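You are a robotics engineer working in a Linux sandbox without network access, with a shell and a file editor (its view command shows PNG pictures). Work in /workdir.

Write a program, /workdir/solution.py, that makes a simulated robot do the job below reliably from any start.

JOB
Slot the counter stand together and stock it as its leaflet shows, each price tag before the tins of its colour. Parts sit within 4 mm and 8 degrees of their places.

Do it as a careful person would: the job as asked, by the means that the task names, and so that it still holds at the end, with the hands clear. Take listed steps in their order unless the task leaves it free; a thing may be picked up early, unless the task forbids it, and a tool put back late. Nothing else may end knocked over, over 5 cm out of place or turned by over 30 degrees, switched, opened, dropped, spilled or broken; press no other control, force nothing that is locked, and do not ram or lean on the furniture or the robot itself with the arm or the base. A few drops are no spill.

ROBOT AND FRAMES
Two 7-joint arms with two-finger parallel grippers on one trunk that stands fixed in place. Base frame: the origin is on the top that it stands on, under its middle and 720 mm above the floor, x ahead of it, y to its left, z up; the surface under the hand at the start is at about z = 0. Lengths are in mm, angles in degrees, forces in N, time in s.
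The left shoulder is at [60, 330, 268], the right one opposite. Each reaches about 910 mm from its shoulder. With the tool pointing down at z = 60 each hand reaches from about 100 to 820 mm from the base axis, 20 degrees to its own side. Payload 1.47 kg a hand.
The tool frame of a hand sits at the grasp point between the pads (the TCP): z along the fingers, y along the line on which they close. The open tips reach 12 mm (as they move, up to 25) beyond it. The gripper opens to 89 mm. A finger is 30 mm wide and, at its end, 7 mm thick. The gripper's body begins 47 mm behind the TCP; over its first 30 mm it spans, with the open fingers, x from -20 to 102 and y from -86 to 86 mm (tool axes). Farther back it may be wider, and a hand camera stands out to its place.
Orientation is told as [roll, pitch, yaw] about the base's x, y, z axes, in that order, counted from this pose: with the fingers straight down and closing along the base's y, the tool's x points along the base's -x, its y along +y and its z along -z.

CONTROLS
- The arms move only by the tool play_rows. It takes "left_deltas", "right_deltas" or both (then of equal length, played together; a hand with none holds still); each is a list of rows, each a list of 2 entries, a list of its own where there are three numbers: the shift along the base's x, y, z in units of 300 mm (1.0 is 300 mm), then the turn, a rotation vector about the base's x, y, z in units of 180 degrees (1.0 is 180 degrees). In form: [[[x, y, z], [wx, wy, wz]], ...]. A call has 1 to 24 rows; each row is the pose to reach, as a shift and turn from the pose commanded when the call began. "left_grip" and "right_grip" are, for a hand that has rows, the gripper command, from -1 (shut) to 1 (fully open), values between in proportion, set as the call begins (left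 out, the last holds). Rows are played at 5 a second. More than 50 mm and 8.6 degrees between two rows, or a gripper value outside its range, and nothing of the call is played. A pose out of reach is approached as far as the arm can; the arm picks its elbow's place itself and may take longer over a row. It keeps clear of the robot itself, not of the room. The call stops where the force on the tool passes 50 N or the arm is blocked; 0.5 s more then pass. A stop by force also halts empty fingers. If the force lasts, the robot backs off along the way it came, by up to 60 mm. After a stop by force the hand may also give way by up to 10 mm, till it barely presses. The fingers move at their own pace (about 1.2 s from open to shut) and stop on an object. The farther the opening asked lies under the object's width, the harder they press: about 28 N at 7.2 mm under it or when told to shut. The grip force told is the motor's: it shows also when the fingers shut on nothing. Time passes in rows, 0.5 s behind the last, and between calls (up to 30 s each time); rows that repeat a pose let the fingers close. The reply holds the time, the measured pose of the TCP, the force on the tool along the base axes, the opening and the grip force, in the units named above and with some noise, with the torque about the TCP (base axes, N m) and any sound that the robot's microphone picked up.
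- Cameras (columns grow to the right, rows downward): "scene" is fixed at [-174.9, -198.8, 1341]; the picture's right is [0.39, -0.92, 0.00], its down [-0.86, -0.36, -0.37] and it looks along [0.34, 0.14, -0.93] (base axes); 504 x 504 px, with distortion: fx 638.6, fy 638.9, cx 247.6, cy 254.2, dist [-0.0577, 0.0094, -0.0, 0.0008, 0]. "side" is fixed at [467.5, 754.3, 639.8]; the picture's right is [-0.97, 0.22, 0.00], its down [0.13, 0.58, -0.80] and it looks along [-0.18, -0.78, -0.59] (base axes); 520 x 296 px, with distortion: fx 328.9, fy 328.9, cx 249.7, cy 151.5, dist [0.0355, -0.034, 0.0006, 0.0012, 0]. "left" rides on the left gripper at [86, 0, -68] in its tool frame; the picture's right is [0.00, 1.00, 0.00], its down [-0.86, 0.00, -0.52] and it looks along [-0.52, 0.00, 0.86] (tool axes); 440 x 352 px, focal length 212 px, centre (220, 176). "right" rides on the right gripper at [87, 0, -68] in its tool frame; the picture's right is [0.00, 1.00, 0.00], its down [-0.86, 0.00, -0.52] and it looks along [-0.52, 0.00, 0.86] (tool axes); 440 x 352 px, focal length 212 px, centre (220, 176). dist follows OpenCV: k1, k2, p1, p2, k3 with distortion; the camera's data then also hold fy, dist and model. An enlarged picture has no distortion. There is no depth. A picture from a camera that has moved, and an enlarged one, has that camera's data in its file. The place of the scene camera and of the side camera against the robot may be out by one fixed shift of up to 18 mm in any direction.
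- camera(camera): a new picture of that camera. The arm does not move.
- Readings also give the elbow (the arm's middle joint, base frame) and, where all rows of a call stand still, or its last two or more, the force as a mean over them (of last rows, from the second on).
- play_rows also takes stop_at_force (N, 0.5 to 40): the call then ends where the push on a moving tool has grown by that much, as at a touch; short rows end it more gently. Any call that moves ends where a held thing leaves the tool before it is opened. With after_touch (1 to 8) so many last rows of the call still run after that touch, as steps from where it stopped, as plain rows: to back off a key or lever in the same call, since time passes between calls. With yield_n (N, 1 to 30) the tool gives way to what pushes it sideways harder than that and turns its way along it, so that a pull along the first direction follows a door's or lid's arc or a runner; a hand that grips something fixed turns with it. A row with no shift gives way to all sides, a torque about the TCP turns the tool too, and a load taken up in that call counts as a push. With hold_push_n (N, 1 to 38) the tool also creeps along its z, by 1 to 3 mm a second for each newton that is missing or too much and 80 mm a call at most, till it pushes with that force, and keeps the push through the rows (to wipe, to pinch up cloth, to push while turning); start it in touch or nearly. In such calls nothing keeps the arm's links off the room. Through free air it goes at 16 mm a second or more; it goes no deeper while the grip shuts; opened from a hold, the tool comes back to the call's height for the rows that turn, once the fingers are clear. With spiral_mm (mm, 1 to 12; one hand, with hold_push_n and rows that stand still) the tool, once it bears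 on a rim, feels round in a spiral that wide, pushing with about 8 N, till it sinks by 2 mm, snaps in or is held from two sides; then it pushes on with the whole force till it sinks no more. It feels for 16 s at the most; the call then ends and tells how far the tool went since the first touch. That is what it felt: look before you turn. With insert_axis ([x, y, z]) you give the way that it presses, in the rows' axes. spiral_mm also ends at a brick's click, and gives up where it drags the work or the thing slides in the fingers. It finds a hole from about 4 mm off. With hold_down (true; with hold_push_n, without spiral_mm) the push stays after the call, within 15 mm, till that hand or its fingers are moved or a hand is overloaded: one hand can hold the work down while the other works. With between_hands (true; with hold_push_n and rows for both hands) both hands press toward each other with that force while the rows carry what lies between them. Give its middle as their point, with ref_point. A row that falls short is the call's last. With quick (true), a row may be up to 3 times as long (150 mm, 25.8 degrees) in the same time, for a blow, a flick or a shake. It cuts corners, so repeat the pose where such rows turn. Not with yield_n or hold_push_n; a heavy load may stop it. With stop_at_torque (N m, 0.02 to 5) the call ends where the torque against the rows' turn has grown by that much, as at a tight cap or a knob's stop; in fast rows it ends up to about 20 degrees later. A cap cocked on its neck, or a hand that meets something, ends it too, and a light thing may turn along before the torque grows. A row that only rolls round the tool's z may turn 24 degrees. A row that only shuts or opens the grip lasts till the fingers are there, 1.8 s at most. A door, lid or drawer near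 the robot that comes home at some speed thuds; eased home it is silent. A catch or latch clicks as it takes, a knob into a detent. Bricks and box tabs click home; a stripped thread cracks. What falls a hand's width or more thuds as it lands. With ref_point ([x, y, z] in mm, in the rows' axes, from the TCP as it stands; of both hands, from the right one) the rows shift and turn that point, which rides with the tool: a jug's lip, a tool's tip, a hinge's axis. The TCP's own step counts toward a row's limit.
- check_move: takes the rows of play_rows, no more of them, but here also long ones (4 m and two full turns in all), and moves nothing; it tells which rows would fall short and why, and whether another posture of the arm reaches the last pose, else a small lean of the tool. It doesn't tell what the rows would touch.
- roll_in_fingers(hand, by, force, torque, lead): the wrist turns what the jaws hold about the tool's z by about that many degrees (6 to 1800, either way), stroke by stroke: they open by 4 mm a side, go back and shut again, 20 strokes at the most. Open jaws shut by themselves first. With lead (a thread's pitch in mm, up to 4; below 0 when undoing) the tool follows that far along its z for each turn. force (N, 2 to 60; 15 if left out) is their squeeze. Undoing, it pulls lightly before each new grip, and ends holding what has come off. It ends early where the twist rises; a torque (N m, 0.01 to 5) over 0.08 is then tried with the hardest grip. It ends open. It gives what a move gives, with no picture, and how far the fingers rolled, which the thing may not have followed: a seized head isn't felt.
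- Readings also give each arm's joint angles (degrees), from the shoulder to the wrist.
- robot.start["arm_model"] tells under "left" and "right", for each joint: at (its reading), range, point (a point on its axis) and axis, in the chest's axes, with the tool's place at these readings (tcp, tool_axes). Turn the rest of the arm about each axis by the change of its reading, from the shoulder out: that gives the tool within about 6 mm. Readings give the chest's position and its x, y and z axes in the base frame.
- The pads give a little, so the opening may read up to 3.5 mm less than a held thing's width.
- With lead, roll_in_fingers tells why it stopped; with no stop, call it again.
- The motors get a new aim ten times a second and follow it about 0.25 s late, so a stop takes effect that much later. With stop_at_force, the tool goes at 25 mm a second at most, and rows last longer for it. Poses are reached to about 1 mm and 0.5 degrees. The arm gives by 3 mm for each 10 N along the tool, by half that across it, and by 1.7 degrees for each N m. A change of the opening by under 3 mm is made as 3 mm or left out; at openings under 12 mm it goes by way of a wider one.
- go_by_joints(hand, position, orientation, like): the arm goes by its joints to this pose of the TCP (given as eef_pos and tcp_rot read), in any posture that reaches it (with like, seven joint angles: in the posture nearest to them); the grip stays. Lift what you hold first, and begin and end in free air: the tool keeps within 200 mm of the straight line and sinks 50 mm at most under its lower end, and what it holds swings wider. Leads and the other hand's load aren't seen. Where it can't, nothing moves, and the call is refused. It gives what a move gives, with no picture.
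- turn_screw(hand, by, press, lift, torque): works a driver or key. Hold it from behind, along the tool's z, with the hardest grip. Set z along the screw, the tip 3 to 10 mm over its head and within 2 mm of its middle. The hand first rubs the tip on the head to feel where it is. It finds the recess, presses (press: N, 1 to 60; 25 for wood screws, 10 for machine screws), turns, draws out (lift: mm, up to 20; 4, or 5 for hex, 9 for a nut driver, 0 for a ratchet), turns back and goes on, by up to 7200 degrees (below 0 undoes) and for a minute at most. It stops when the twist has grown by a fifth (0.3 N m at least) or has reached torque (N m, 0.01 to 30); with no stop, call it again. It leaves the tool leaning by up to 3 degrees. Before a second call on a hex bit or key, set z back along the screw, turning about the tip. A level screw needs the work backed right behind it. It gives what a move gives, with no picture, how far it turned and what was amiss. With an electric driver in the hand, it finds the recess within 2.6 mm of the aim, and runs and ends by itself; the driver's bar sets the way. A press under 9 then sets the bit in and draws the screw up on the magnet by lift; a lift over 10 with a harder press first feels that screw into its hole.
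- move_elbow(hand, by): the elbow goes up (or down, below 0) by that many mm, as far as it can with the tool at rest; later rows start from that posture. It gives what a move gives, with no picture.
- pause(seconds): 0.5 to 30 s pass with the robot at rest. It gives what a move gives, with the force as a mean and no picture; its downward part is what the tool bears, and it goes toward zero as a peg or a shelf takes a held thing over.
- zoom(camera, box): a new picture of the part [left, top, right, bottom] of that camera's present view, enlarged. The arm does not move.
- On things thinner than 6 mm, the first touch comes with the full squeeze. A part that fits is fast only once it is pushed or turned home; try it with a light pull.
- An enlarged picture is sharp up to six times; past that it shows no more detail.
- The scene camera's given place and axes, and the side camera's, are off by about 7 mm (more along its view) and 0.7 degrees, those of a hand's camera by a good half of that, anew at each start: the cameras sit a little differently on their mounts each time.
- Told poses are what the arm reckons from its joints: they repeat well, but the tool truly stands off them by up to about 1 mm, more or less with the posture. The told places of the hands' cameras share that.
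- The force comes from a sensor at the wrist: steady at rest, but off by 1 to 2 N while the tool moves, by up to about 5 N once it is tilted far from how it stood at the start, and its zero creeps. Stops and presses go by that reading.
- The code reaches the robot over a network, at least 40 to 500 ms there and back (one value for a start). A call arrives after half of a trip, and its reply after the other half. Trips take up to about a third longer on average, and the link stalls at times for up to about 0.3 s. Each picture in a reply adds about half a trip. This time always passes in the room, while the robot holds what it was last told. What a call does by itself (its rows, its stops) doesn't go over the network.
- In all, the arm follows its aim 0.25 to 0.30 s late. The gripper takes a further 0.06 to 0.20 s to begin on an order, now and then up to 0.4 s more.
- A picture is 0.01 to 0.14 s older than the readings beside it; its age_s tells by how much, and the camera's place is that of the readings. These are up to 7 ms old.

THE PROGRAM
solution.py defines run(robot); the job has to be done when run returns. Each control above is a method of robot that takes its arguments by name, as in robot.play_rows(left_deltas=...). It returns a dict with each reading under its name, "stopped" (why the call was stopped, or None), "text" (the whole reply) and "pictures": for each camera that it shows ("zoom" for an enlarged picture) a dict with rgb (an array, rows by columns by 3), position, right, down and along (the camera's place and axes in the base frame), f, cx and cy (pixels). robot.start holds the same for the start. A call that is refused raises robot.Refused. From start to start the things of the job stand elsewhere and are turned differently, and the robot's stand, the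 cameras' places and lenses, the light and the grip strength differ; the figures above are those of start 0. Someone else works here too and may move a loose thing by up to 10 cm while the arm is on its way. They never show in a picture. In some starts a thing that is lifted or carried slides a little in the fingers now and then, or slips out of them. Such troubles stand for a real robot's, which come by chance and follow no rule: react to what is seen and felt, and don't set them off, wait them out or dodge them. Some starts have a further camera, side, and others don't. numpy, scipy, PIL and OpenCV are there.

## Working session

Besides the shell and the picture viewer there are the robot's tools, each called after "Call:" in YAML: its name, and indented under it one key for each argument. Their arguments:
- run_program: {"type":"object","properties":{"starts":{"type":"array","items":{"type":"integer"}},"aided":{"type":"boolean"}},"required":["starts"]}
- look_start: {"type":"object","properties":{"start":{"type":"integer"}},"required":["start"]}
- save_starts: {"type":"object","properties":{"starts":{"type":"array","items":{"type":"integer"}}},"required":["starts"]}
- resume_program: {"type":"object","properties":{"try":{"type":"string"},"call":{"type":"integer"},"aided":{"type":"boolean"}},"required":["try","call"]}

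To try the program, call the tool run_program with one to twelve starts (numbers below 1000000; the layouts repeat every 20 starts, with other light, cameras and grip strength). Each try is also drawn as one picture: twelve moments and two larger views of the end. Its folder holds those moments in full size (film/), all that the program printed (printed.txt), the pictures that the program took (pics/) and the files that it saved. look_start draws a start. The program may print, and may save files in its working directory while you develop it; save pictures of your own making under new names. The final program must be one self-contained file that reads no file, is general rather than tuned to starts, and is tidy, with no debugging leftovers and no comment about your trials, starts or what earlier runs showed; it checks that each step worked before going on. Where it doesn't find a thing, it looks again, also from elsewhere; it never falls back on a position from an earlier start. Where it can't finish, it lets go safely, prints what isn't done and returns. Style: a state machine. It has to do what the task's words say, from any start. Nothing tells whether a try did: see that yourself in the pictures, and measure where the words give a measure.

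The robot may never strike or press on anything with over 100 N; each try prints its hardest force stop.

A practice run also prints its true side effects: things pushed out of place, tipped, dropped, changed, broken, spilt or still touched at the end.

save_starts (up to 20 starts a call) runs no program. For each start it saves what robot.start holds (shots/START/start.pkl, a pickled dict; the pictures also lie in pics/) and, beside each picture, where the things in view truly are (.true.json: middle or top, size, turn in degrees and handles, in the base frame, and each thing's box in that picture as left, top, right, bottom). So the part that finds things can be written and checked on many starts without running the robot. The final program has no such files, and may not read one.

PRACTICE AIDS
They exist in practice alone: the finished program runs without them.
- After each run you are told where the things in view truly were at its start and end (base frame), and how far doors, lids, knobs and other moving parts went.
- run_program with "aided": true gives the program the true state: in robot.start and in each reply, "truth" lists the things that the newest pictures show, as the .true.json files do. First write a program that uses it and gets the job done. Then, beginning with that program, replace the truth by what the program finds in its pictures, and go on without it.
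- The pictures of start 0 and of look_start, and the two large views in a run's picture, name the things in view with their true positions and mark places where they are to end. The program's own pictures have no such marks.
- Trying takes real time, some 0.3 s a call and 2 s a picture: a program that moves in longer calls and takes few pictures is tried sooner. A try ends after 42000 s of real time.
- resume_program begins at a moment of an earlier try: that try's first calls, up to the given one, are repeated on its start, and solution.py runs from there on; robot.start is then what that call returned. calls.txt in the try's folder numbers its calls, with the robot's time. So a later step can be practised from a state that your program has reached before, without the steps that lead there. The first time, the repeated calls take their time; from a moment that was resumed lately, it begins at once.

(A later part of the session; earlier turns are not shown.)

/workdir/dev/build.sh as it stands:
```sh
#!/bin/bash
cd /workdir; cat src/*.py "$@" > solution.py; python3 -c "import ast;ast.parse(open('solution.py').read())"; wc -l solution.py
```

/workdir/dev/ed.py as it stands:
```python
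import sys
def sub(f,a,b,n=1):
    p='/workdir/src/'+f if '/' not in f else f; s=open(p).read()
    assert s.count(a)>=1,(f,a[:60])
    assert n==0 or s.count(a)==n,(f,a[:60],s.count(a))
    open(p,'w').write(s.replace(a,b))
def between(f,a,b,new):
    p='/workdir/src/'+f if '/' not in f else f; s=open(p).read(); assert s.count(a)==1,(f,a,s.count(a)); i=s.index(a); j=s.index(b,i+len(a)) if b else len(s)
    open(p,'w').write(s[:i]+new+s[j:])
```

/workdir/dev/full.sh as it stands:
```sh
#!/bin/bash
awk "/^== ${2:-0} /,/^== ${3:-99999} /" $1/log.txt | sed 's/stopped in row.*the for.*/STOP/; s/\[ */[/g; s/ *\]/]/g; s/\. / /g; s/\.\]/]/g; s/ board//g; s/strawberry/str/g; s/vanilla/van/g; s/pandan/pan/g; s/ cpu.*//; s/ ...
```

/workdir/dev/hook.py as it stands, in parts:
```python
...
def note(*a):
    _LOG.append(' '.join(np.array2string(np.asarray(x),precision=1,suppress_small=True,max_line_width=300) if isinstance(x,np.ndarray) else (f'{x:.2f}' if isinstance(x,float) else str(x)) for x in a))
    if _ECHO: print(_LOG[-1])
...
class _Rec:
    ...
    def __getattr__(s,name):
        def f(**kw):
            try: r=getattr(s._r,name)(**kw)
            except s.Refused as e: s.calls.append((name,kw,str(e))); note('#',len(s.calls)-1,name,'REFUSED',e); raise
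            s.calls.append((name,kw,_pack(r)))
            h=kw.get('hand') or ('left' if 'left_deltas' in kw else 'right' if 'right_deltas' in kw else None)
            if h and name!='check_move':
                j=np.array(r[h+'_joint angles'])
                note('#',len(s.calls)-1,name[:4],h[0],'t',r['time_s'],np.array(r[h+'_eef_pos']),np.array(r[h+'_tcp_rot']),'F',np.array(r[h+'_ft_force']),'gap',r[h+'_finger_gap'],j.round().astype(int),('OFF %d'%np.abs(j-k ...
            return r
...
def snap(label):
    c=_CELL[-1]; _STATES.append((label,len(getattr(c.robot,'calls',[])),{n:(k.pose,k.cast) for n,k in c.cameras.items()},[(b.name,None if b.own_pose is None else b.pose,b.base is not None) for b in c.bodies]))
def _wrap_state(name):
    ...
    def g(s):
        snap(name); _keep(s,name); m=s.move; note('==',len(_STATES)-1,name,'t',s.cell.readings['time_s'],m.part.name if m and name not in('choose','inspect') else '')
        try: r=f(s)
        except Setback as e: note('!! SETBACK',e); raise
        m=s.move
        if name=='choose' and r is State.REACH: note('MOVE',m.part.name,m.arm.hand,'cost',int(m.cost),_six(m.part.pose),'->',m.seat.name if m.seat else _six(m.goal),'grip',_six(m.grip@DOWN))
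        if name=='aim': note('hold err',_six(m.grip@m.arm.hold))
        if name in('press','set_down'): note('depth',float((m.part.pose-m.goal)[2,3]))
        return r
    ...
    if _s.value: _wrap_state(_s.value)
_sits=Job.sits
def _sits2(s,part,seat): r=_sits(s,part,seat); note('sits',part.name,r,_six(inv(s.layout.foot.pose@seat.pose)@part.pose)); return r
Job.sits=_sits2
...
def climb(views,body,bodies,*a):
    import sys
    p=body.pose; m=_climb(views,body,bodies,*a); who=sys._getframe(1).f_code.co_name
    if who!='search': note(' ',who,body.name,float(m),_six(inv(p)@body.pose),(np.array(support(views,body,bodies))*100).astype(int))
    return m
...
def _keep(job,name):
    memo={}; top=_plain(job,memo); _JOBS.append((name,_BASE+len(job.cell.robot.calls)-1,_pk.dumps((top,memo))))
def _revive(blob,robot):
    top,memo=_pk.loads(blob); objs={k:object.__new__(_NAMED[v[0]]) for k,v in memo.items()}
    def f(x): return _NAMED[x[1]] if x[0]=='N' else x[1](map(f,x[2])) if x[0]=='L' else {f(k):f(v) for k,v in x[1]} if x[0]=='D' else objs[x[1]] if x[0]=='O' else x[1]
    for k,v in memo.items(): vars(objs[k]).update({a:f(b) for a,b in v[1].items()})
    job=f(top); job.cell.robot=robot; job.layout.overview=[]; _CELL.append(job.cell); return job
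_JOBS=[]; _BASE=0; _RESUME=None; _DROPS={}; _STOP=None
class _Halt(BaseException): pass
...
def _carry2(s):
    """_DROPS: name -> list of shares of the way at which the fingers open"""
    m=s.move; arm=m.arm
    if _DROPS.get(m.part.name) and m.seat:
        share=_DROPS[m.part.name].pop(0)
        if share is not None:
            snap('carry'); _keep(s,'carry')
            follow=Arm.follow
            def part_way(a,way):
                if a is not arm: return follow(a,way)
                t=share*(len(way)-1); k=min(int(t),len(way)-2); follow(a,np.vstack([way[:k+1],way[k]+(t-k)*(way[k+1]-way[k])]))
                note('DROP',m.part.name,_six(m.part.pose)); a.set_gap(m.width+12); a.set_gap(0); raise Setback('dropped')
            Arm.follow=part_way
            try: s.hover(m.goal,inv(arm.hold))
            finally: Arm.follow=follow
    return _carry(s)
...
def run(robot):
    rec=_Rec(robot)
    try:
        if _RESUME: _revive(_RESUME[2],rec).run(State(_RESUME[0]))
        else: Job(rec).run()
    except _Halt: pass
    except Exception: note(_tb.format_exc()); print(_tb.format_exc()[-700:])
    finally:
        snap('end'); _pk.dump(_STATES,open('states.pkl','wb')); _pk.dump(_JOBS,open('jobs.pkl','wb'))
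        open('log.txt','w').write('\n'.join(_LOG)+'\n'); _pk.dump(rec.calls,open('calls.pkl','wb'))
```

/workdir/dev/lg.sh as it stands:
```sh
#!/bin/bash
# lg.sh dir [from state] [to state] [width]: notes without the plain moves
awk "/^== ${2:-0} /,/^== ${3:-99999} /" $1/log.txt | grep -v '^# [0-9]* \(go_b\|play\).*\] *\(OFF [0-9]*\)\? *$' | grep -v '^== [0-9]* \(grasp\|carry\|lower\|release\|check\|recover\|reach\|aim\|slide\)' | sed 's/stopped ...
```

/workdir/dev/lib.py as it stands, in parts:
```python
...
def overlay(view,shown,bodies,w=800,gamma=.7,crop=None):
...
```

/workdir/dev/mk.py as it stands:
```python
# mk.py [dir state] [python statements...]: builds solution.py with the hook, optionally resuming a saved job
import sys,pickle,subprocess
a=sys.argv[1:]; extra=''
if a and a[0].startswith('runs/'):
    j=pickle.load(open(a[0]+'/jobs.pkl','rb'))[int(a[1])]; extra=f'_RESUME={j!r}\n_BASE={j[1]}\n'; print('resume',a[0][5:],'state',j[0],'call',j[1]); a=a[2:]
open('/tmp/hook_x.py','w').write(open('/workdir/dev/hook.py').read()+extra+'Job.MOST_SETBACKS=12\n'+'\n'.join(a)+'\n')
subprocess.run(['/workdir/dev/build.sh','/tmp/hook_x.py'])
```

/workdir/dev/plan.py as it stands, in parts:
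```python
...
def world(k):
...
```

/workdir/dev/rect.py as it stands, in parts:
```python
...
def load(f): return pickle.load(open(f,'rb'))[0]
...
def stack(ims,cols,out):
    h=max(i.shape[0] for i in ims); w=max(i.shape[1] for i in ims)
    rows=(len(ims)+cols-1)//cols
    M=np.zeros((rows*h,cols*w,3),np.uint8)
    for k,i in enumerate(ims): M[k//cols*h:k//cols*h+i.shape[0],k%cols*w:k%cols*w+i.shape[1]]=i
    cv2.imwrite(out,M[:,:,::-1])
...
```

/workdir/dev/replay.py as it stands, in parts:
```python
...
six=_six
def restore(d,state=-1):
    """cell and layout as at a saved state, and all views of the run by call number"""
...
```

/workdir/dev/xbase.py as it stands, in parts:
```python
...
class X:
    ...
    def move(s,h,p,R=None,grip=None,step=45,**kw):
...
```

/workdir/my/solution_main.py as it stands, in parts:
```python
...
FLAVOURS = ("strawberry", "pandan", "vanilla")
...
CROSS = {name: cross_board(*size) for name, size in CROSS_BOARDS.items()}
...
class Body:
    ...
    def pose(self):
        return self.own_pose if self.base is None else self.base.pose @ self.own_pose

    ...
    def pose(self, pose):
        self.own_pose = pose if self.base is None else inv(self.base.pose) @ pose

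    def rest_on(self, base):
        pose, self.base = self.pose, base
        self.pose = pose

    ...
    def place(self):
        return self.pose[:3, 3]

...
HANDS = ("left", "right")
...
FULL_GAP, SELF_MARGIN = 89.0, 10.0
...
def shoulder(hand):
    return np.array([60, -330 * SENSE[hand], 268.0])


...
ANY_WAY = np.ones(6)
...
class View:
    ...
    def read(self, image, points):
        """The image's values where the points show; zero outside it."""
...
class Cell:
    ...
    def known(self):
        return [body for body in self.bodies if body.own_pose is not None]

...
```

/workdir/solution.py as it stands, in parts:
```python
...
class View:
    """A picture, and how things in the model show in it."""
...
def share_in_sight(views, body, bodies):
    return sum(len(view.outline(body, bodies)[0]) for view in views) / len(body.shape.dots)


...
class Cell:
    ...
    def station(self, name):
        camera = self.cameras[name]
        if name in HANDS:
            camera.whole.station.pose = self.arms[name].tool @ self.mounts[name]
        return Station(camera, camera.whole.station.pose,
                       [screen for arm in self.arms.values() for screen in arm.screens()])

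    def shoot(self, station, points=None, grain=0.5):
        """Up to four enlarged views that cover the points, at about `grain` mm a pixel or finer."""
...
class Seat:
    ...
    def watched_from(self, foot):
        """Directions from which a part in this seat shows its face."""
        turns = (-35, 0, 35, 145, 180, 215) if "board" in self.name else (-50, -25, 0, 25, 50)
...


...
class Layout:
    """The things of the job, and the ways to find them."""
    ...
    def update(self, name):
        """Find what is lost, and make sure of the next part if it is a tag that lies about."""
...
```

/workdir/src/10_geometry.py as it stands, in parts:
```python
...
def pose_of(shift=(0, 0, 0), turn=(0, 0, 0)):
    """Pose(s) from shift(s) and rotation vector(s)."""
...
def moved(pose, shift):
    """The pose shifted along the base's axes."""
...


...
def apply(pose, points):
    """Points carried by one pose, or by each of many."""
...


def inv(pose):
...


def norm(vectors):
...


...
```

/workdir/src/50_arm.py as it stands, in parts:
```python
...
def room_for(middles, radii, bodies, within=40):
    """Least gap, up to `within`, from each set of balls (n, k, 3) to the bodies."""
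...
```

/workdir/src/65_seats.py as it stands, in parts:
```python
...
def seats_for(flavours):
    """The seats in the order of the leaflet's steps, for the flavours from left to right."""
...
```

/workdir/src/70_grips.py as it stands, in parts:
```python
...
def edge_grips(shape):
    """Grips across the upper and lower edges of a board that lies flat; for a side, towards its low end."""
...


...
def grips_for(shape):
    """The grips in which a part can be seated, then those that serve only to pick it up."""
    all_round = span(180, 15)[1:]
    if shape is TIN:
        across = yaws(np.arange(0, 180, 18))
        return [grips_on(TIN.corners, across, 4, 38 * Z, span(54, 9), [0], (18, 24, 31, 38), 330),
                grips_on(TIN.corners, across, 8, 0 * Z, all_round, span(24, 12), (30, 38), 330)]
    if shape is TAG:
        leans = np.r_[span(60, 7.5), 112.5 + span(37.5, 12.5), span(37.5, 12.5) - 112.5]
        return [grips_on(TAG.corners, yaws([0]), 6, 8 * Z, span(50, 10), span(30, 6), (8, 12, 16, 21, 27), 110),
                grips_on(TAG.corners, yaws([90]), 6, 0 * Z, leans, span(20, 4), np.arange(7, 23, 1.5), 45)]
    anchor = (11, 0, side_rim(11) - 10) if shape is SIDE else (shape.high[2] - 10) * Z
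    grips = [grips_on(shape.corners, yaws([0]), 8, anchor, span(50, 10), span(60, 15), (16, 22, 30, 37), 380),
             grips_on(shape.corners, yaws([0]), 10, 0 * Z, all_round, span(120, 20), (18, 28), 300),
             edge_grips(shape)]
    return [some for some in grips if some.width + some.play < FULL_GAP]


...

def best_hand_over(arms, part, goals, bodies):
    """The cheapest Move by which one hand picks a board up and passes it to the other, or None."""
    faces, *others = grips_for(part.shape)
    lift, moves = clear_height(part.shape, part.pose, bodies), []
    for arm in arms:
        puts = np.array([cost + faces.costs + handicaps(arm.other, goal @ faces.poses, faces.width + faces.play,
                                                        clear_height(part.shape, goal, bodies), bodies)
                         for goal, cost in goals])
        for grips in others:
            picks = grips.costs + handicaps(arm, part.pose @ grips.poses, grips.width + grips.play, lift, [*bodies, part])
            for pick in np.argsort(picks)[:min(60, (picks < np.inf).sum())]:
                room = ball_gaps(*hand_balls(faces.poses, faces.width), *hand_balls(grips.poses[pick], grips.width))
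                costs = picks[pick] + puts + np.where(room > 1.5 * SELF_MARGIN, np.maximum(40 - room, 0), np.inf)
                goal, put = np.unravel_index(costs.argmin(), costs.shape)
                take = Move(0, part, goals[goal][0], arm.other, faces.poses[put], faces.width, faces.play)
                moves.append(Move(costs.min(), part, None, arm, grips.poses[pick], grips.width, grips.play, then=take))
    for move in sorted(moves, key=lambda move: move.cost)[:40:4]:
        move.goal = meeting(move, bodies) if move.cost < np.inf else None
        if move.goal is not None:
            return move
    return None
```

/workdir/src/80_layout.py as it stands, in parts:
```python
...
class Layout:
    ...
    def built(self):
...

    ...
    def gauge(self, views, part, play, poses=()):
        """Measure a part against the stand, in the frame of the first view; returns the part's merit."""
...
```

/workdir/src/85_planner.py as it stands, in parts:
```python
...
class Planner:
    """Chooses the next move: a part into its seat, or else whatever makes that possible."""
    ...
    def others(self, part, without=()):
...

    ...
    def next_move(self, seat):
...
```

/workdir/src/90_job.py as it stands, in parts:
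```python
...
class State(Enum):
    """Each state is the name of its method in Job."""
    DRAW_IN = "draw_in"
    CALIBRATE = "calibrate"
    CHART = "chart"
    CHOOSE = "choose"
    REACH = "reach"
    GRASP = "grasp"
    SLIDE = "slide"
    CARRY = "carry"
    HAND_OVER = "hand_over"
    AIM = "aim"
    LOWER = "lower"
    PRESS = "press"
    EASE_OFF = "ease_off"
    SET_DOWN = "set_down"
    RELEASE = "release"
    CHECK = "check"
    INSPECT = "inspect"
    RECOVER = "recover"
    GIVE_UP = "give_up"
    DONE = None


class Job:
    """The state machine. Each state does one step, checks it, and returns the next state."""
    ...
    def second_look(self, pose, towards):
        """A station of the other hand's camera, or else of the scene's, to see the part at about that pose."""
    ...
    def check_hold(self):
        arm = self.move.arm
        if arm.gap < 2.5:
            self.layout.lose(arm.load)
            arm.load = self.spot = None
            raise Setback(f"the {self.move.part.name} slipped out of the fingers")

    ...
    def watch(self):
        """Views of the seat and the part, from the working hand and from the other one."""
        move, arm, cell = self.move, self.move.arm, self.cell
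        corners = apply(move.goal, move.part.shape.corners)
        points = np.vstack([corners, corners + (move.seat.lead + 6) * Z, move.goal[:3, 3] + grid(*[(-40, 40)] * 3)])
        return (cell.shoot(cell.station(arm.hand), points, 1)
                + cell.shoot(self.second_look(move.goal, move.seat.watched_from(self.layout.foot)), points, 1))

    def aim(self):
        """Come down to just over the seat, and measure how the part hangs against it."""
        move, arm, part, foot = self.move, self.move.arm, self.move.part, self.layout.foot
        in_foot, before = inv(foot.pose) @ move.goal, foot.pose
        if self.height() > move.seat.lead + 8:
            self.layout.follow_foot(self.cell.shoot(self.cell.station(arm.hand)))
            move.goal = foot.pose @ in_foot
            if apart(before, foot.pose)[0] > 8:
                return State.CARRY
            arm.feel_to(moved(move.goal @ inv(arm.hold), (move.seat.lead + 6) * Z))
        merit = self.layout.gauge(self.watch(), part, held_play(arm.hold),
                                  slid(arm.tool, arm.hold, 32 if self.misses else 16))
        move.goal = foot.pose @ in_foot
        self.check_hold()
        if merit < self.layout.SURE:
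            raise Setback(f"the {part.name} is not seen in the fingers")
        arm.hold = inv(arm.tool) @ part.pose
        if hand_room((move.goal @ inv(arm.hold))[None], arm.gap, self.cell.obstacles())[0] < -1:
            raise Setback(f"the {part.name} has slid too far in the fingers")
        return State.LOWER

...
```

```bash
cd /workdir && python3 - <<'EOF'
exec(open('/workdir/dev/ed.py').read())
sub('90_job.py','if arm.gap < 2.5:','if arm.gap < self.move.width / 2:')
EOF
cat > dev/plan2.py <<'EOF'
_n=__name__; __name__='x'; exec(open('/workdir/dev/plan.py').read())
rng=np.random.default_rng(int(sys.argv[1])); want=sys.argv[2].split(',')
for k in map(int,sys.argv[3:]):
    cell,lay=world(k); pl=Planner(cell,lay); out=[]
    for p in lay.parts:
        if p.own_pose is None: p.pose=pose_of((2000,0,0))
    for seat in seats_for(FLAVOURS):
        p=[p for p in lay.parts if p.name==seat.name and p.base is None][0]
        if any(w in p.name for w in want):
            src=p.place.copy() if p.place[0]<1000 else lay.tray.place; oth=pl.others(p)
            for i in range(3000):
                u=rng.random(); q=pose_of((u*src+(1-u)*lay.foot.place+rng.normal(0,40+i/20,3))*[1,1,0],rng.random()*360*Z)@pose_of(turn=rng.choice([-90,90])*X)
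                q=moved(q,-apply(q,p.shape.corners)[:,2].min()*Z); f=apply(q,p.shape.feelers)
                if room_for(f[None],0,oth)[0]>0 and min(norm((f-shoulder(h))[:,:2]).min() for h in HANDS)>66: break
            p.pose=q; t0=time.process_time(); o='%s(%d,%d):'%(p.name[:3]+p.name[-3:],*q[:2,3])
            twins=[x for x in lay.parts if x is not p and x.name==p.name]
            for x in twins: x.name='x'
            for n in range(5):
                try: m=pl.next_move(seat)
                except Setback: o+='NONE'; break
                o+=('' if m.part is p else '*'+m.part.name[-3:])+'%s%d'%(m.arm.hand[0],m.cost)
                if m.then: o+='>'; m=m.then
                m.part.pose=m.goal; o+=' '
                if m.seat: break
            for x in twins: x.name=p.name
            out.append(o+'%ds'%(time.process_time()-t0))
        p.pose=lay.foot.pose@seat.pose; p.rest_on(lay.foot)
    print(k,' | '.join(out),flush=True)
EOF
(OMP_NUM_THREADS=1 timeout 550 python3 dev/plan2.py 1 side,middle,front 0 3 5 9 12 > /tmp/o1 2>&1 & OMP_NUM_THREADS=1 timeout 550 python3 dev/plan2.py 1 tin 0 3 5 9 > /tmp/o2 2>&1; wait); cat /tmp/o1 /tmp/o2
```

```text
0 sidard(119,149):r279> 3s | sidard(135,-83):r281> 3s | midard(175,125):r317> 5s | froard(148,170):l315> 5s
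3 sidard(100,96):NONE6s | sidard(134,177):NONE7s | midard(153,168):l319> 5s | froard(148,190):r317> 6s
5 sidard(134,145):NONE7s | sidard(318,0):NONE5s | midard(146,217):r316> 4s | froard(156,206):r317> 4s
9 sidard(110,172):r304> 2s | sidard(185,233):NONE4s | midard(157,313):NONE12s | froard(281,156):NONE13s
12 sidard(82,163):r310> 1s | sidard(140,97):r279> 2s | midard(321,119):NONE12s | froard(342,101):NONE14s
0 strtin(164,-56):l85 l57 4s | pantin(205,-95):l113 l100 2s | vantin(178,-28):r100 r79 3s | strtin(323,-500):r80 l96 1s | pantin(182,-85):r85 r79 3s | vantin(464,-138):r97 r80 3s
3 strtin(297,-152):l100 0s | pantin(331,-156):l95 l79 3s | vantin(267,-162):l181 0s | strtin(329,-166):l81 l57 2s | pantin(358,-163):l72 l79 3s | vantin(262,-174):l108 0s
5 strtin(389,-202):NONE3s | pantin(176,-205):l128 l106 1s | vantin(185,-205):r84 l81 2s | strtin(210,-197):NONE3s | pantin(428,-274):l119 l98 1s | vantin(469,-203):r73 l80 4s
9 strtin(370,-105):l120 l57 1s | pantin(171,-222):l111 r107 1s | vantin(427,-149):l97 0s | strtin(382,-99):l90 r87 2s | pantin(386,-118):l95 r79 1s | vantin(440,-97):l92 l80 2s
```

```bash
cd /workdir && python3 dev/mk.py
```

```text
2481 solution.py
```

Call:
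run_program:
  starts: [23,20]

```text
start 23: the program ran to its end; ended at 1215 s after 615 calls; force stops 0; side effects: none; picture: runs/021_start23/film.png
truly, at the start (base frame, mm): stand foot middle [295.0, -32.0, 27.0], turned 13.0 degrees; sloping side board middle [315.0, 240.0, 65.0], turned -90.0 degrees; sloping side board middle [359.0, 240.0, 65.0], turned -90.0 degrees; low front board middle [227.0, 240.0, 28.0], turned -90.0 degrees; middle board middle [271.0, 240.0, 32.0], turned -90.0 degrees; header board middle [403.0, 240.0, 86.0], turned -90.0 degrees; strawberry price tag middle [220.0, -406.0, 26.0], turned -90.0 degrees; strawberry wafer tin middle [287.0, -330.0, 52.0], turned -90.0 degrees; strawberry wafer tin middle [362.0, -406.0, 52.0], turned -90.0 degrees; pandan price tag middle [220.0, -254.0, 26.0], turned -90.0 degrees; pandan wafer tin middle [287.0, -406.0, 52.0], turned -90.0 degrees; pandan wafer tin middle [362.0, -254.0, 52.0], turned -90.0 degrees; vanilla price tag middle [295.0, -188.0, 5.0], turned -178.0 degrees; vanilla wafer tin middle [287.0, -254.0, 52.0], turned -90.0 degrees; vanilla wafer tin middle [362.0, -330.0, 52.0], turned -90.0 degrees; counter stand leaflet middle [583.0, 174.0, 133.0], turned -89.0 degrees
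truly, at the end (base frame, mm): stand foot middle [296.0, -32.0, 27.0], turned 13.0 degrees; sloping side board middle [194.0, -55.0, 69.0], turned 103.0 degrees; sloping side board middle [399.0, -9.0, 69.0], turned 103.0 degrees; low front board middle [311.0, -96.0, 48.0], turned 13.0 degrees; middle board middle [297.0, -32.0, 74.0], turned 13.0 degrees; header board middle [282.0, 33.0, 138.0], turned 13.0 degrees; strawberry price tag middle [252.0, -110.0, 60.0], turned 13.0 degrees; strawberry wafer tin middle [229.0, -14.0, 93.0], turned 14.0 degrees; strawberry wafer tin middle [244.0, -77.0, 60.0], turned 4.0 degrees; pandan price tag middle [311.0, -96.0, 60.0], turned -167.0 degrees; pandan wafer tin middle [304.0, -64.0, 60.0], turned -5.0 degrees; pandan wafer tin middle [289.0, 0.0, 93.0], turned 11.0 degrees; vanilla price tag middle [373.0, -82.0, 60.0], turned -168.0 degrees; vanilla wafer tin middle [350.0, 13.0, 93.0], turned 14.0 degrees; vanilla wafer tin middle [364.0, -50.0, 60.0], turned 3.0 degrees; strawberry wafer multipack middle [501.0, -456.0, 257.0], turned 87.0 degrees
truly, parts that move: cardboard liner flap turns from 0 (shut) to 93 (open) degrees: 93 at the start, 93 to 93 on the way, 93 at the end
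solution.py:479: RuntimeWarning: invalid value encountered in sqrt
  return np.sqrt(54.7**2 - (gap / 2 - 9.5) ** 2) - 29.7
The stand is built and stocked.

start 20: the program ran to its end; ended at 1115 s after 590 calls; force stops 0; side effects: none; picture: runs/021_start20/film.png
truly, at the start (base frame, mm): stand foot middle [317.0, -1.0, 27.0], turned -88.0 degrees; sloping side board middle [318.0, 286.0, 65.0], turned -89.0 degrees; sloping side board middle [362.0, 287.0, 65.0], turned -89.0 degrees; low front board middle [230.0, 285.0, 28.0], turned -89.0 degrees; middle board middle [274.0, 286.0, 32.0], turned -89.0 degrees; header board middle [406.0, 288.0, 86.0], turned -89.0 degrees; strawberry price tag middle [216.0, -348.0, 26.0], turned -91.0 degrees; strawberry wafer tin middle [284.0, -273.0, 52.0], turned -91.0 degrees; strawberry wafer tin middle [358.0, -350.0, 52.0], turned -91.0 degrees; pandan price tag middle [218.0, -196.0, 26.0], turned -91.0 degrees; pandan wafer tin middle [283.0, -349.0, 52.0], turned -91.0 degrees; pandan wafer tin middle [360.0, -198.0, 52.0], turned -91.0 degrees; vanilla price tag middle [217.0, -272.0, 26.0], turned -91.0 degrees; vanilla wafer tin middle [285.0, -197.0, 52.0], turned -91.0 degrees; vanilla wafer tin middle [359.0, -274.0, 52.0], turned -91.0 degrees; strawberry wafer multipack middle [501.0, -406.0, 257.0], turned 87.0 degrees
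truly, at the end (base frame, mm): stand foot middle [317.0, -1.0, 27.0], turned -88.0 degrees; sloping side board middle [313.0, 103.0, 69.0], turned 2.0 degrees; sloping side board middle [321.0, -107.0, 69.0], turned 2.0 degrees; low front board middle [251.0, -4.0, 48.0], turned -88.0 degrees; middle board middle [317.0, -2.0, 74.0], turned -88.0 degrees; header board middle [383.0, 0.0, 138.0], turned -88.0 degrees; strawberry price tag middle [248.0, 59.0, 60.0], turned 92.0 degrees; strawberry wafer tin middle [346.0, 61.0, 93.0], turned -93.0 degrees; strawberry wafer tin middle [281.0, 60.0, 60.0], turned -107.0 degrees; pandan price tag middle [251.0, -3.0, 60.0], turned -87.0 degrees; pandan wafer tin middle [348.0, 0.0, 93.0], turned -96.0 degrees; pandan wafer tin middle [284.0, -2.0, 60.0], turned -91.0 degrees; vanilla price tag middle [253.0, -66.0, 60.0], turned -88.0 degrees; vanilla wafer tin middle [352.0, -63.0, 93.0], turned -90.0 degrees; vanilla wafer tin middle [287.0, -65.0, 60.0], turned -92.0 degrees; left full carton flap middle [234.0, -705.0, 402.0], turned to 243.0 degrees (shut 0.0, open 190.0)
truly, parts that move: cardboard liner flap turns from 0 (shut) to 93 (open) degrees: 93 at the start, 93 to 93 on the way, 93 at the end; left full carton flap turns from 0 (shut) to 190 (open) degrees: 243 at the start, 243 to 243 on the way, 243 at the end
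solution.py:479: RuntimeWarning: invalid value encountered in sqrt
  return np.sqrt(54.7**2 - (gap / 2 - 9.5) ** 2) - 29.7
The stand is built and stocked.
```

```bash
cd /workdir; python3 - <<'EOF'
exec(open('/workdir/dev/ed.py').read())
sub('70_grips.py','''(18, 28), 300),
             edge_grips(shape)]
    return [some for some in grips if some.width + some.play < FULL_GAP]''','''(18, 28), 300)]
    return grips if shape is CROSS["header"] else [*grips, edge_grips(shape)]''')
EOF
cat > dev/sm.py <<'EOF'
# sm.py dirs: one line per move
import sys,re
for d in sys.argv[1:]:
    o=''; print('--',d); st=0
    for l in open(d+'/log.txt'):
        l=re.sub(r'\s+',' ',l).replace('[ ','[').replace(' ]',']').replace('. ',' ').replace('.]',']').replace('-0 ','0 ').strip(); w=l.split()
        if l.startswith('=='): st=w[1]
        if l.startswith('MOVE'): print(o); o=f'{st} {w[1][:3]}{w[2][:3]} {w[3][0]}{w[5]}'
        elif l.startswith('confirm'): o+=' c'+w[3][1:]
        elif l.startswith('gauge'): g=w[3][1:]
        elif l.startswith('hold err'): o+=' h'+g+l[9:]
        elif l.startswith('depth'): o+=' d%.1f'%float(w[1])
        elif l.startswith('sits'):
            v=[float(x) for x in re.findall(r'-?[\d.]+',l[l.index('['):])]; o+=' %s%.1f'%('s' if 'True' in l else 'NOT',sum(x*x for x in v[:3])**.5)
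        elif l.startswith('!!'): o+=f' !{st}'+l[10:]
        elif l.startswith('DROP'): o+=' DROP'
        elif l.startswith('==') and w[2] in('ease_off','hand_over','inspect'): o+=' '+w[2].upper()+st
    print(o)
EOF
python3 dev/sm.py runs/021_start20 runs/021_start23
```

```text
-- runs/021_start20
 c.66 c.65 c.70 c.65 c.63 c.51
3 sidboa l35 c.71 h.69[0.5 -0.4 1 -0.1 -0.3 0] d0.0 s0.3
12 heaboa l91 c.52 d-0.7 c.46
19 sidboa l58 c.66 h.75[1.3 -0.3 1.6 0 0.4 0.2] d-0.1 s0.2
28 heaboa l32 c.55 h.62[1 0.1 1.7 -0.2 -0.1 -0] d0.3 s0.3
37 midboa r35 c.65 h.67[-0.4 0.1 -3.3 0.3 0 0.1] EASE_OFF43 h.68[-1.3 -0.2 -3.3 0.3 -0.3 -0] EASE_OFF46 h.68[-1.6 -0.3 -2.5 0.1 -0.1 0] d0.5 s0.8
52 froboa r57 c.62 h.55[0.9 -0.7 1.5 -0.5 -0.3 0] d0.6 s0.9
61 strtag r67 c.79 h.63[1.3 0.3 1.1 -0.3 0.5 0.1] d-0.1 s0.8
70 pantag r53 c.82 h.56[-1.7 -0.7 0.4 -0.6 -0.3 -0.9] d0.5 s0.7
79 strtin r45 c.77 d-0.5 c.78
86 vantag l34 c.72 h.75[-0.6 -0.5 -0.8 -0.1 -0.3 0.1] d1.1 s0.7
95 strtin r57 c.80 h.44[0.3 -1.1 1.5 0.8 0.1 0.2] d-1.6 s1.6
104 pantin l72 c.69 h.36[-0.3 5.3 -1.6 3.6 -0.1 0.7] d-3.0 s2.2
113 vantin l78 c.69 h.62[0 -0.3 0.9 0.8 -0.3 0.2] d-0.8 s1.1
122 strtin r61 c.79 h.68[0.1 -0.3 0 -0.7 0.2 0.1] d-0.8 s1.2
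131 pantin r71 c.75 h.65[0.2 -1.3 1.2 -0.3 0.4 -0.2] d-0.7 s1.1
140 vantin l76 c.68 h.66[0 -1 2 -0.2 -0.3 0.1] d0.3 s0.2 INSPECT150 s1.3 s1.2 s1.4 s0.8 s0.5 s1.1 s0.7 s0.8 s1.5 s1.8 s1.3 s1.1 s1.1 s0.6
-- runs/021_start23
 c.56 c.56 c.56 c.57 c.60 c.42
3 sidboa l35 c.60 h.76[-0.1 0.3 -0.6 -0.2 -0.1 -0.1] d-0.3 s0.2
12 heaboa l91 c.58 d0.3 c.57
19 sidboa l58 c.66 h.77[0.1 0 1.1 0 0 -0.2] d0.7 s0.5
28 heaboa l32 c.46 h.61[-8.4 0.1 -0.2 0.1 0 -0.1] d0.9 s0.5
37 midboa r36 c.65 h.67[-1.8 0 -4.1 0 0.1 0.2] d-1.1 s0.5
46 froboa r45 c.63 h.59[1.5 0.1 2.8 -0.4 0.1 0.1] d2.0 s1.4
55 strtag r54 c.81 h.60[-0.6 0.2 0.2 -0.1 -0.3 -0.1] d0.4 s0.9
64 pantag r90 c.84 h.57[-0.6 -0.2 -2.8 -0.1 9.7 0.1] d2.4 s0.8 c.73
73 vantag l110 c.79 d-0.3 c.78 c.73
80 vantag r105 c.75 d1.2 c.79 c.69
87 vantag l27 c.74 h.68[-2.3 0 1 0.2 1.7 -0.1] d1.8 s2.1
96 strtin l57 c.81 h.55[-0.4 -0.6 0.2 0.1 0.1 -0.1] d1.2 s0.6
105 pantin r73 c.73 h.48[-1.1 -1 2.8 0.3 0 0.2] d1.7 NOT4.3
114 pantin r66 c.88 h.49[-0.3 -2.5 0.9 0 -0.3 0.2] d2.2 s0.9
122 vantin l72 c.72 h.48[0.6 -0.6 0.8 0.7 0 0.2] d0.9 s1.6
131 strtin r60 c.75 h.65[0 -0.5 -1.1 2.4 0.5 -0.3] d0.8 s1.1
140 pantin r87 c.76 h.54[0.6 -1.2 -0.2 -0.1 0.2 -0.2] d1.1 s0.8
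149 vantin r82 c.71 h.56[-1 1.8 -0.7 3.4 1 -0.5] d0.9 s0.7 INSPECT159 s0.7 s2.0 s1.0 s0.4 s1.0 s1.2 s0.8 s2.2 s0.1 s0.6 s1.4 s1.3 s0.2 s0.8
```

```bash
cd /workdir && dev/full.sh runs/021_start20 42 50 120 | grep -v gauge; dev/full.sh runs/021_start20 108 109 130;  dev/full.sh runs/021_start23 113 114 130
```

```text
== 42 lower t 412.80 middle
# 217 play r t 415.30 [317.5 -1.8 150.9] [-0.4 0.1 -87.6] F [0.3 -0.3 0] gap 4.80 [52 -4 0 135 0 49 -41] 
# 218 play r t 419.60 [317.2 -2.2 120.6] [-0.5 0.2 -87.6] F [0 -1 0] gap 4.80 [51 -1 0 137 1 44 -41] STOP
== 43 ease_off t 419.60 middle
# 219 play r t 420.50 [316.8 -1.7 124.4] [-0.4 0.2 -87.6] F [0.1 -0.8 -2.4] gap 4.80 [51 -1 0 137 1 44 -41] 
== 44 aim t 420.50 middle
hold err [-1.3 -0.2 -3.3 0.3 -0.3 -0]
== 45 lower t 420.50 middle
# 222 play r t 425.30 [316.6 -1.7 124.7] [0 0.2 -87.6] F [0.1 -0.3 -2.1] gap 4.80 [51 -1 1 137 0 44 -41] 
# 223 play r t 427.40 [317.3 -2.5 119.9] [-0.1 0.7 -87.7] F [0.2 -1.5 0.4] gap 4.80 [51 -1 1 138 1 43 -41] STOP
== 46 ease_off t 427.40 middle
# 224 play r t 428.20 [317.1 -2.5 123.4] [0.1 0.1 -87.7] F [0.6 -1.2 -1.3] gap 4.80 [51 -1 1 137 0 44 -40] 
== 47 aim t 428.20 middle
hold err [-1.6 -0.3 -2.5 0.1 -0.1 0]
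== 48 lower t 428.20 middle
# 227 play r t 432.80 [317 -3.9 124.2] [0.1 0.4 -87.8] F [0 1.5 0.8] gap 4.80 [51 -2 1 138 0 44 -41] 
# 228 play r t 434.20 [316.8 -3.2 117.6] [0.2 0.4 -87.7] F [0.8 1 2.5] gap 4.80 [51 -1 1 138 0 42 -41] 
== 49 press t 434.20 middle
# 229 play r t 437.10 [316.8 -2.7 102.9] [-0.1 0 -87.7] F [0.5 0.5 1.3] gap 4.80 [51 1 1 138 0 40 -41] STOP
depth 0.47
== 50 release t 437.10 middle
== 108 aim t 792.80 pan tin
# 434 play l t 798.50 [348.1 -1.2 222.5] [-0.1 8.7 -177.7] F [0.6 -0.1 -1.5] gap 44.40 [49 -9 3 129 -8 55 59] 
# 435 play l t 801.80 [348.6 0.3 158.8] [-0.1 8.7 -177.7] F [0.5 0.1 -1.5] gap 44.40 [48 -4 3 135 -10 44 61] 
# 437 go_b r t 805.30 [256.9 -152.6 408.5] [0.1 -0.2 -64.8] F [0.6 -0.5 0.3] gap 49.20 [42 -38 0 120 0 98 -73] 
# 438 go_b r t 807.10 [178.3 -55.5 300.7] [41.8 -3.9 -54.6] F [0.3 -0.3 0.3] gap 49.20 [88 -62 2 162 -39 61 -24] 
 gauge pan tin 0.59 [-0.6 5.9 -1.8 3.7 -0.1 0.7] [94 81 75]
 gauge pan tin 0.36 [0.7 -0.3 0.4 0.4 -0.1 -0] [55 67 89]
hold err [-0.3 5.3 -1.6 3.6 -0.1 0.7]
== 109 lower t 807.10 pan tin
== 113 check t 884.20 pan tin
 gauge pan tin 0.56 [2.3 -2.7 -1.1 -0.1 -0.1 0] [100 68 77]
sits pan tin False [1.9 -1.4 3.6 0.5 -0.3 0.3]
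# 462 play r t 890.20 [291.6 -0.9 266.3] [-0.4 8.1 -77.3] F [-0.4 -0.3 -0.7] gap 49.80 [48 -18 3 130 8 63 -55] 
== 114 choose t 890.20 
```

```bash
cd /workdir && cat > /tmp/p4.py <<'EOF'
exec(open('/workdir/dev/replay.py').read())
ims=[]
for d,s,ks in (('runs/021_start20',109,(436,439)),('runs/021_start23',114,(460,461))):
    cell,lay,V=restore(d,s); vs=[V[k] for k in ks]
    t=min([t for t in lay.tins if t.base is None],key=lambda t:norm(t.place-lay.foot.place))
    print(lay.gauge(vs,t,ANY_WAY),six(inv(lay.foot.pose)@t.pose))
    for v in vs: ims.append(overlay(v,[t]+lay.built(),cell.known(),620))
stack(ims,2,'my/m.png')
EOF
python3 /tmp/p4.py
```

```text
0.5768928029423688 [  0.23  38.65 108.36   3.54  -0.38   0.66]
0.5685157865115955 [ 1.62 31.74 95.55  0.45 -0.38  0.43]
```

View /workdir/my/m.png

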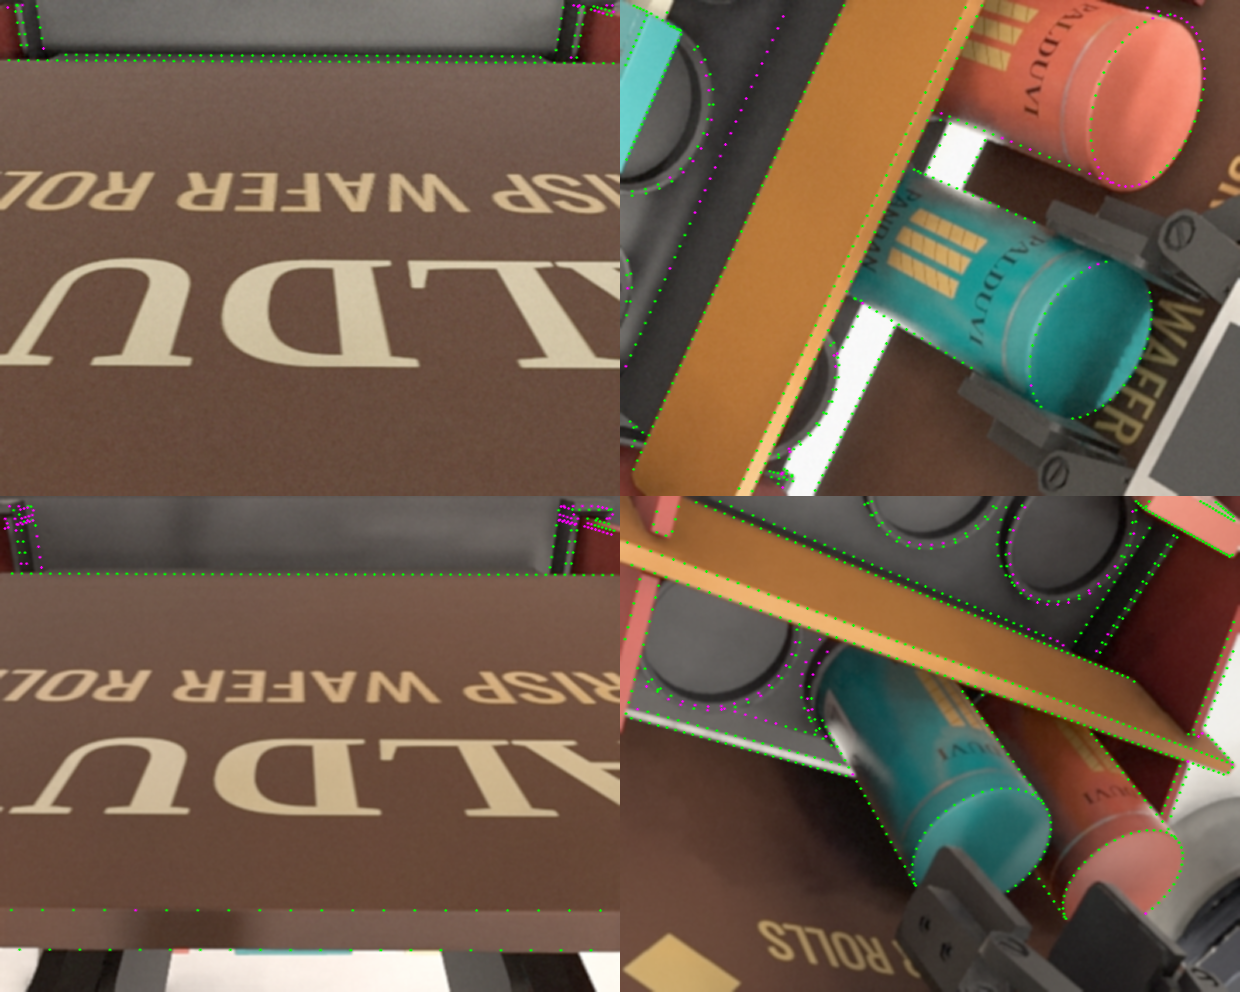

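```bash
cd /workdir && cat > /tmp/e7.py <<'EOF'
exec(open('/workdir/dev/ed.py').read())
between('90_job.py','        return (cell.shoot(cell.station(arm.hand), points, 1)\n','    def aim(self):','''        views, ways = cell.shoot(cell.station(arm.hand), points, 1), move.seat.watched_from(self.layout.foot)
        for towards in [ways] if share_in_sight(views, move.part, cell.known()) > 0.1 else [ways[:1], ways[-1:]]:
            views += cell.shoot(self.second_look(move.goal, towards), points, 1)
        return views

''')
sub('/workdir/dev/hook.py','''        if _RESUME: _revive(_RESUME[2],rec).run(State(_RESUME[0]))
''','''        if _RESUME:
            j,code=_RESUME[min(_RESUME,key=lambda t:abs(t-robot.start['time_s']))]; exec(code+f';_BASE={j[1]}',globals()); job=_revive(j[2],rec)
            if _MORE: globals()['_STOP']=sum(x.part is not None for x in job.seats)+_MORE
            job.setbacks=0; job.run(State(j[0]))
''')
sub('/workdir/dev/hook.py','_STOP=None','_STOP=None; _MORE=1')
sub('/workdir/dev/hook.py','''    m=s.move; arm=m.arm
    if _DROPS.get(m.part.name) and m.seat:
        share=_DROPS[m.part.name].pop(0)
''','''    m=s.move; arm=m.arm
    if _DROPS and m.seat:
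        share=_DROPS.pop(0)
''')
sub('/workdir/dev/hook.py',"            snap('carry'); _keep(s,'carry')\n","")
sub('/workdir/dev/hook.py',"note(' ',who,body.name","note(' ',who+'0'*(who=='gauge'),body.name")
sub('/workdir/dev/hook.py',"_sits=Job.sits\n","_gauge=Layout.gauge\ndef _gauge2(s,v,part,*a): r=_gauge(s,v,part,*a); note('  gauge',part.name,float(r),len(v)); return r\nLayout.gauge=_gauge2\n_sits=Job.sits\n")
sub('/workdir/dev/hook.py',"if who!='search':","if who not in('search','gauge'):")
EOF
python3 /tmp/e7.py; cat > dev/mk.py <<'EOF'
# mk.py [runs/dir:state[:python]]... [python statements...]: builds solution.py with the hook, optionally resuming saved jobs
import sys,pickle,subprocess
R={}; rest=[]
for a in sys.argv[1:]:
    if not a.startswith('runs/'): rest.append(a); continue
    d,s,*code=a.split(':',2); j=pickle.load(open(d+'/jobs.pkl','rb'))[int(s)]
    t=float(open(d+'/calls.txt').read().split('\n')[j[1]-1].split()[1]); R[t]=(j,code[0] if code else 'pass'); print('resume',d[5:],j[0],'call',j[1],'t',t)
open('/tmp/hook_x.py','w').write(open('/workdir/dev/hook.py').read()+f'_RESUME={R!r}\nJob.MOST_SETBACKS={4 if R else 12}\n'+'\n'.join(rest)+'\n')
subprocess.run(['/workdir/dev/build.sh','/tmp/hook_x.py'])
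EOF
cat > dev/rv.py <<'EOF'
# revive(dir,state) -> job, views of that run by (local) call number; uses the hook's notes
exec(open('/workdir/dev/lib.py').read()); exec(open('/workdir/dev/hook.py').read()); _ECHO=True; six=_six
def unpack(r):
    r=dict(r); r['pictures']={k:{**p,'rgb':cv2.imdecode(p['rgb'],-1)} for k,p in r['pictures'].items()}; return r
def revive(d,state):
    job=_revive(pickle.load(open(d+'/jobs.pkl','rb'))[state][2],None); cell=job.cell; at=dict(cell.readings); V={}; st=None
    for i,(name,kw,r) in enumerate(pickle.load(open(d+'/calls.pkl','rb'))):
        if isinstance(r,str): continue
        cell.readings.update(r)
        if name!='zoom': st=None; continue
        if st is None or st.camera.name!=kw['camera']: st=cell.station(kw['camera'])
        V[i]=(st,r)
    class Lazy(dict):
        def __getitem__(s,k):
            v=dict.__getitem__(s,k)
            if isinstance(v,tuple): v=s[k]=View(v[0],unpack(v[1])['pictures']['zoom'])
            return v
    cell.readings=at; return job,cell,job.layout,Lazy(V)
def show(views,shown,bodies,w=520,n=3,crop=None): stack([overlay(v,shown,bodies,w,crop=crop) for v in views],min(n,len(views)),'/workdir/my/m.png')
EOF
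python3 - <<'EOF'
exec(open('/workdir/dev/ed.py').read())
sub('/workdir/dev/hook.py',"            if h and name!='check_move':","            if name=='zoom': note('#',len(s.calls)-1,'zoom',kw['camera'],int(r['pictures']['zoom']['f']))\n            if h and name!='check_move':")
EOF
sed -i "s/| grep -v '^# \[0-9\]\* \\\\(go_b/| grep -v '^# [0-9]* zoom' &/" dev/lg.sh
python3 dev/mk.py 'runs/021_start20:6:_DROPS=[0.5]' 'runs/021_start20:98:_DROPS=[0.5]'
```

```text
2489 solution.py
resume 021_start20 carry call 101 t 207.3
resume 021_start20 carry call 391 t 710.3
```

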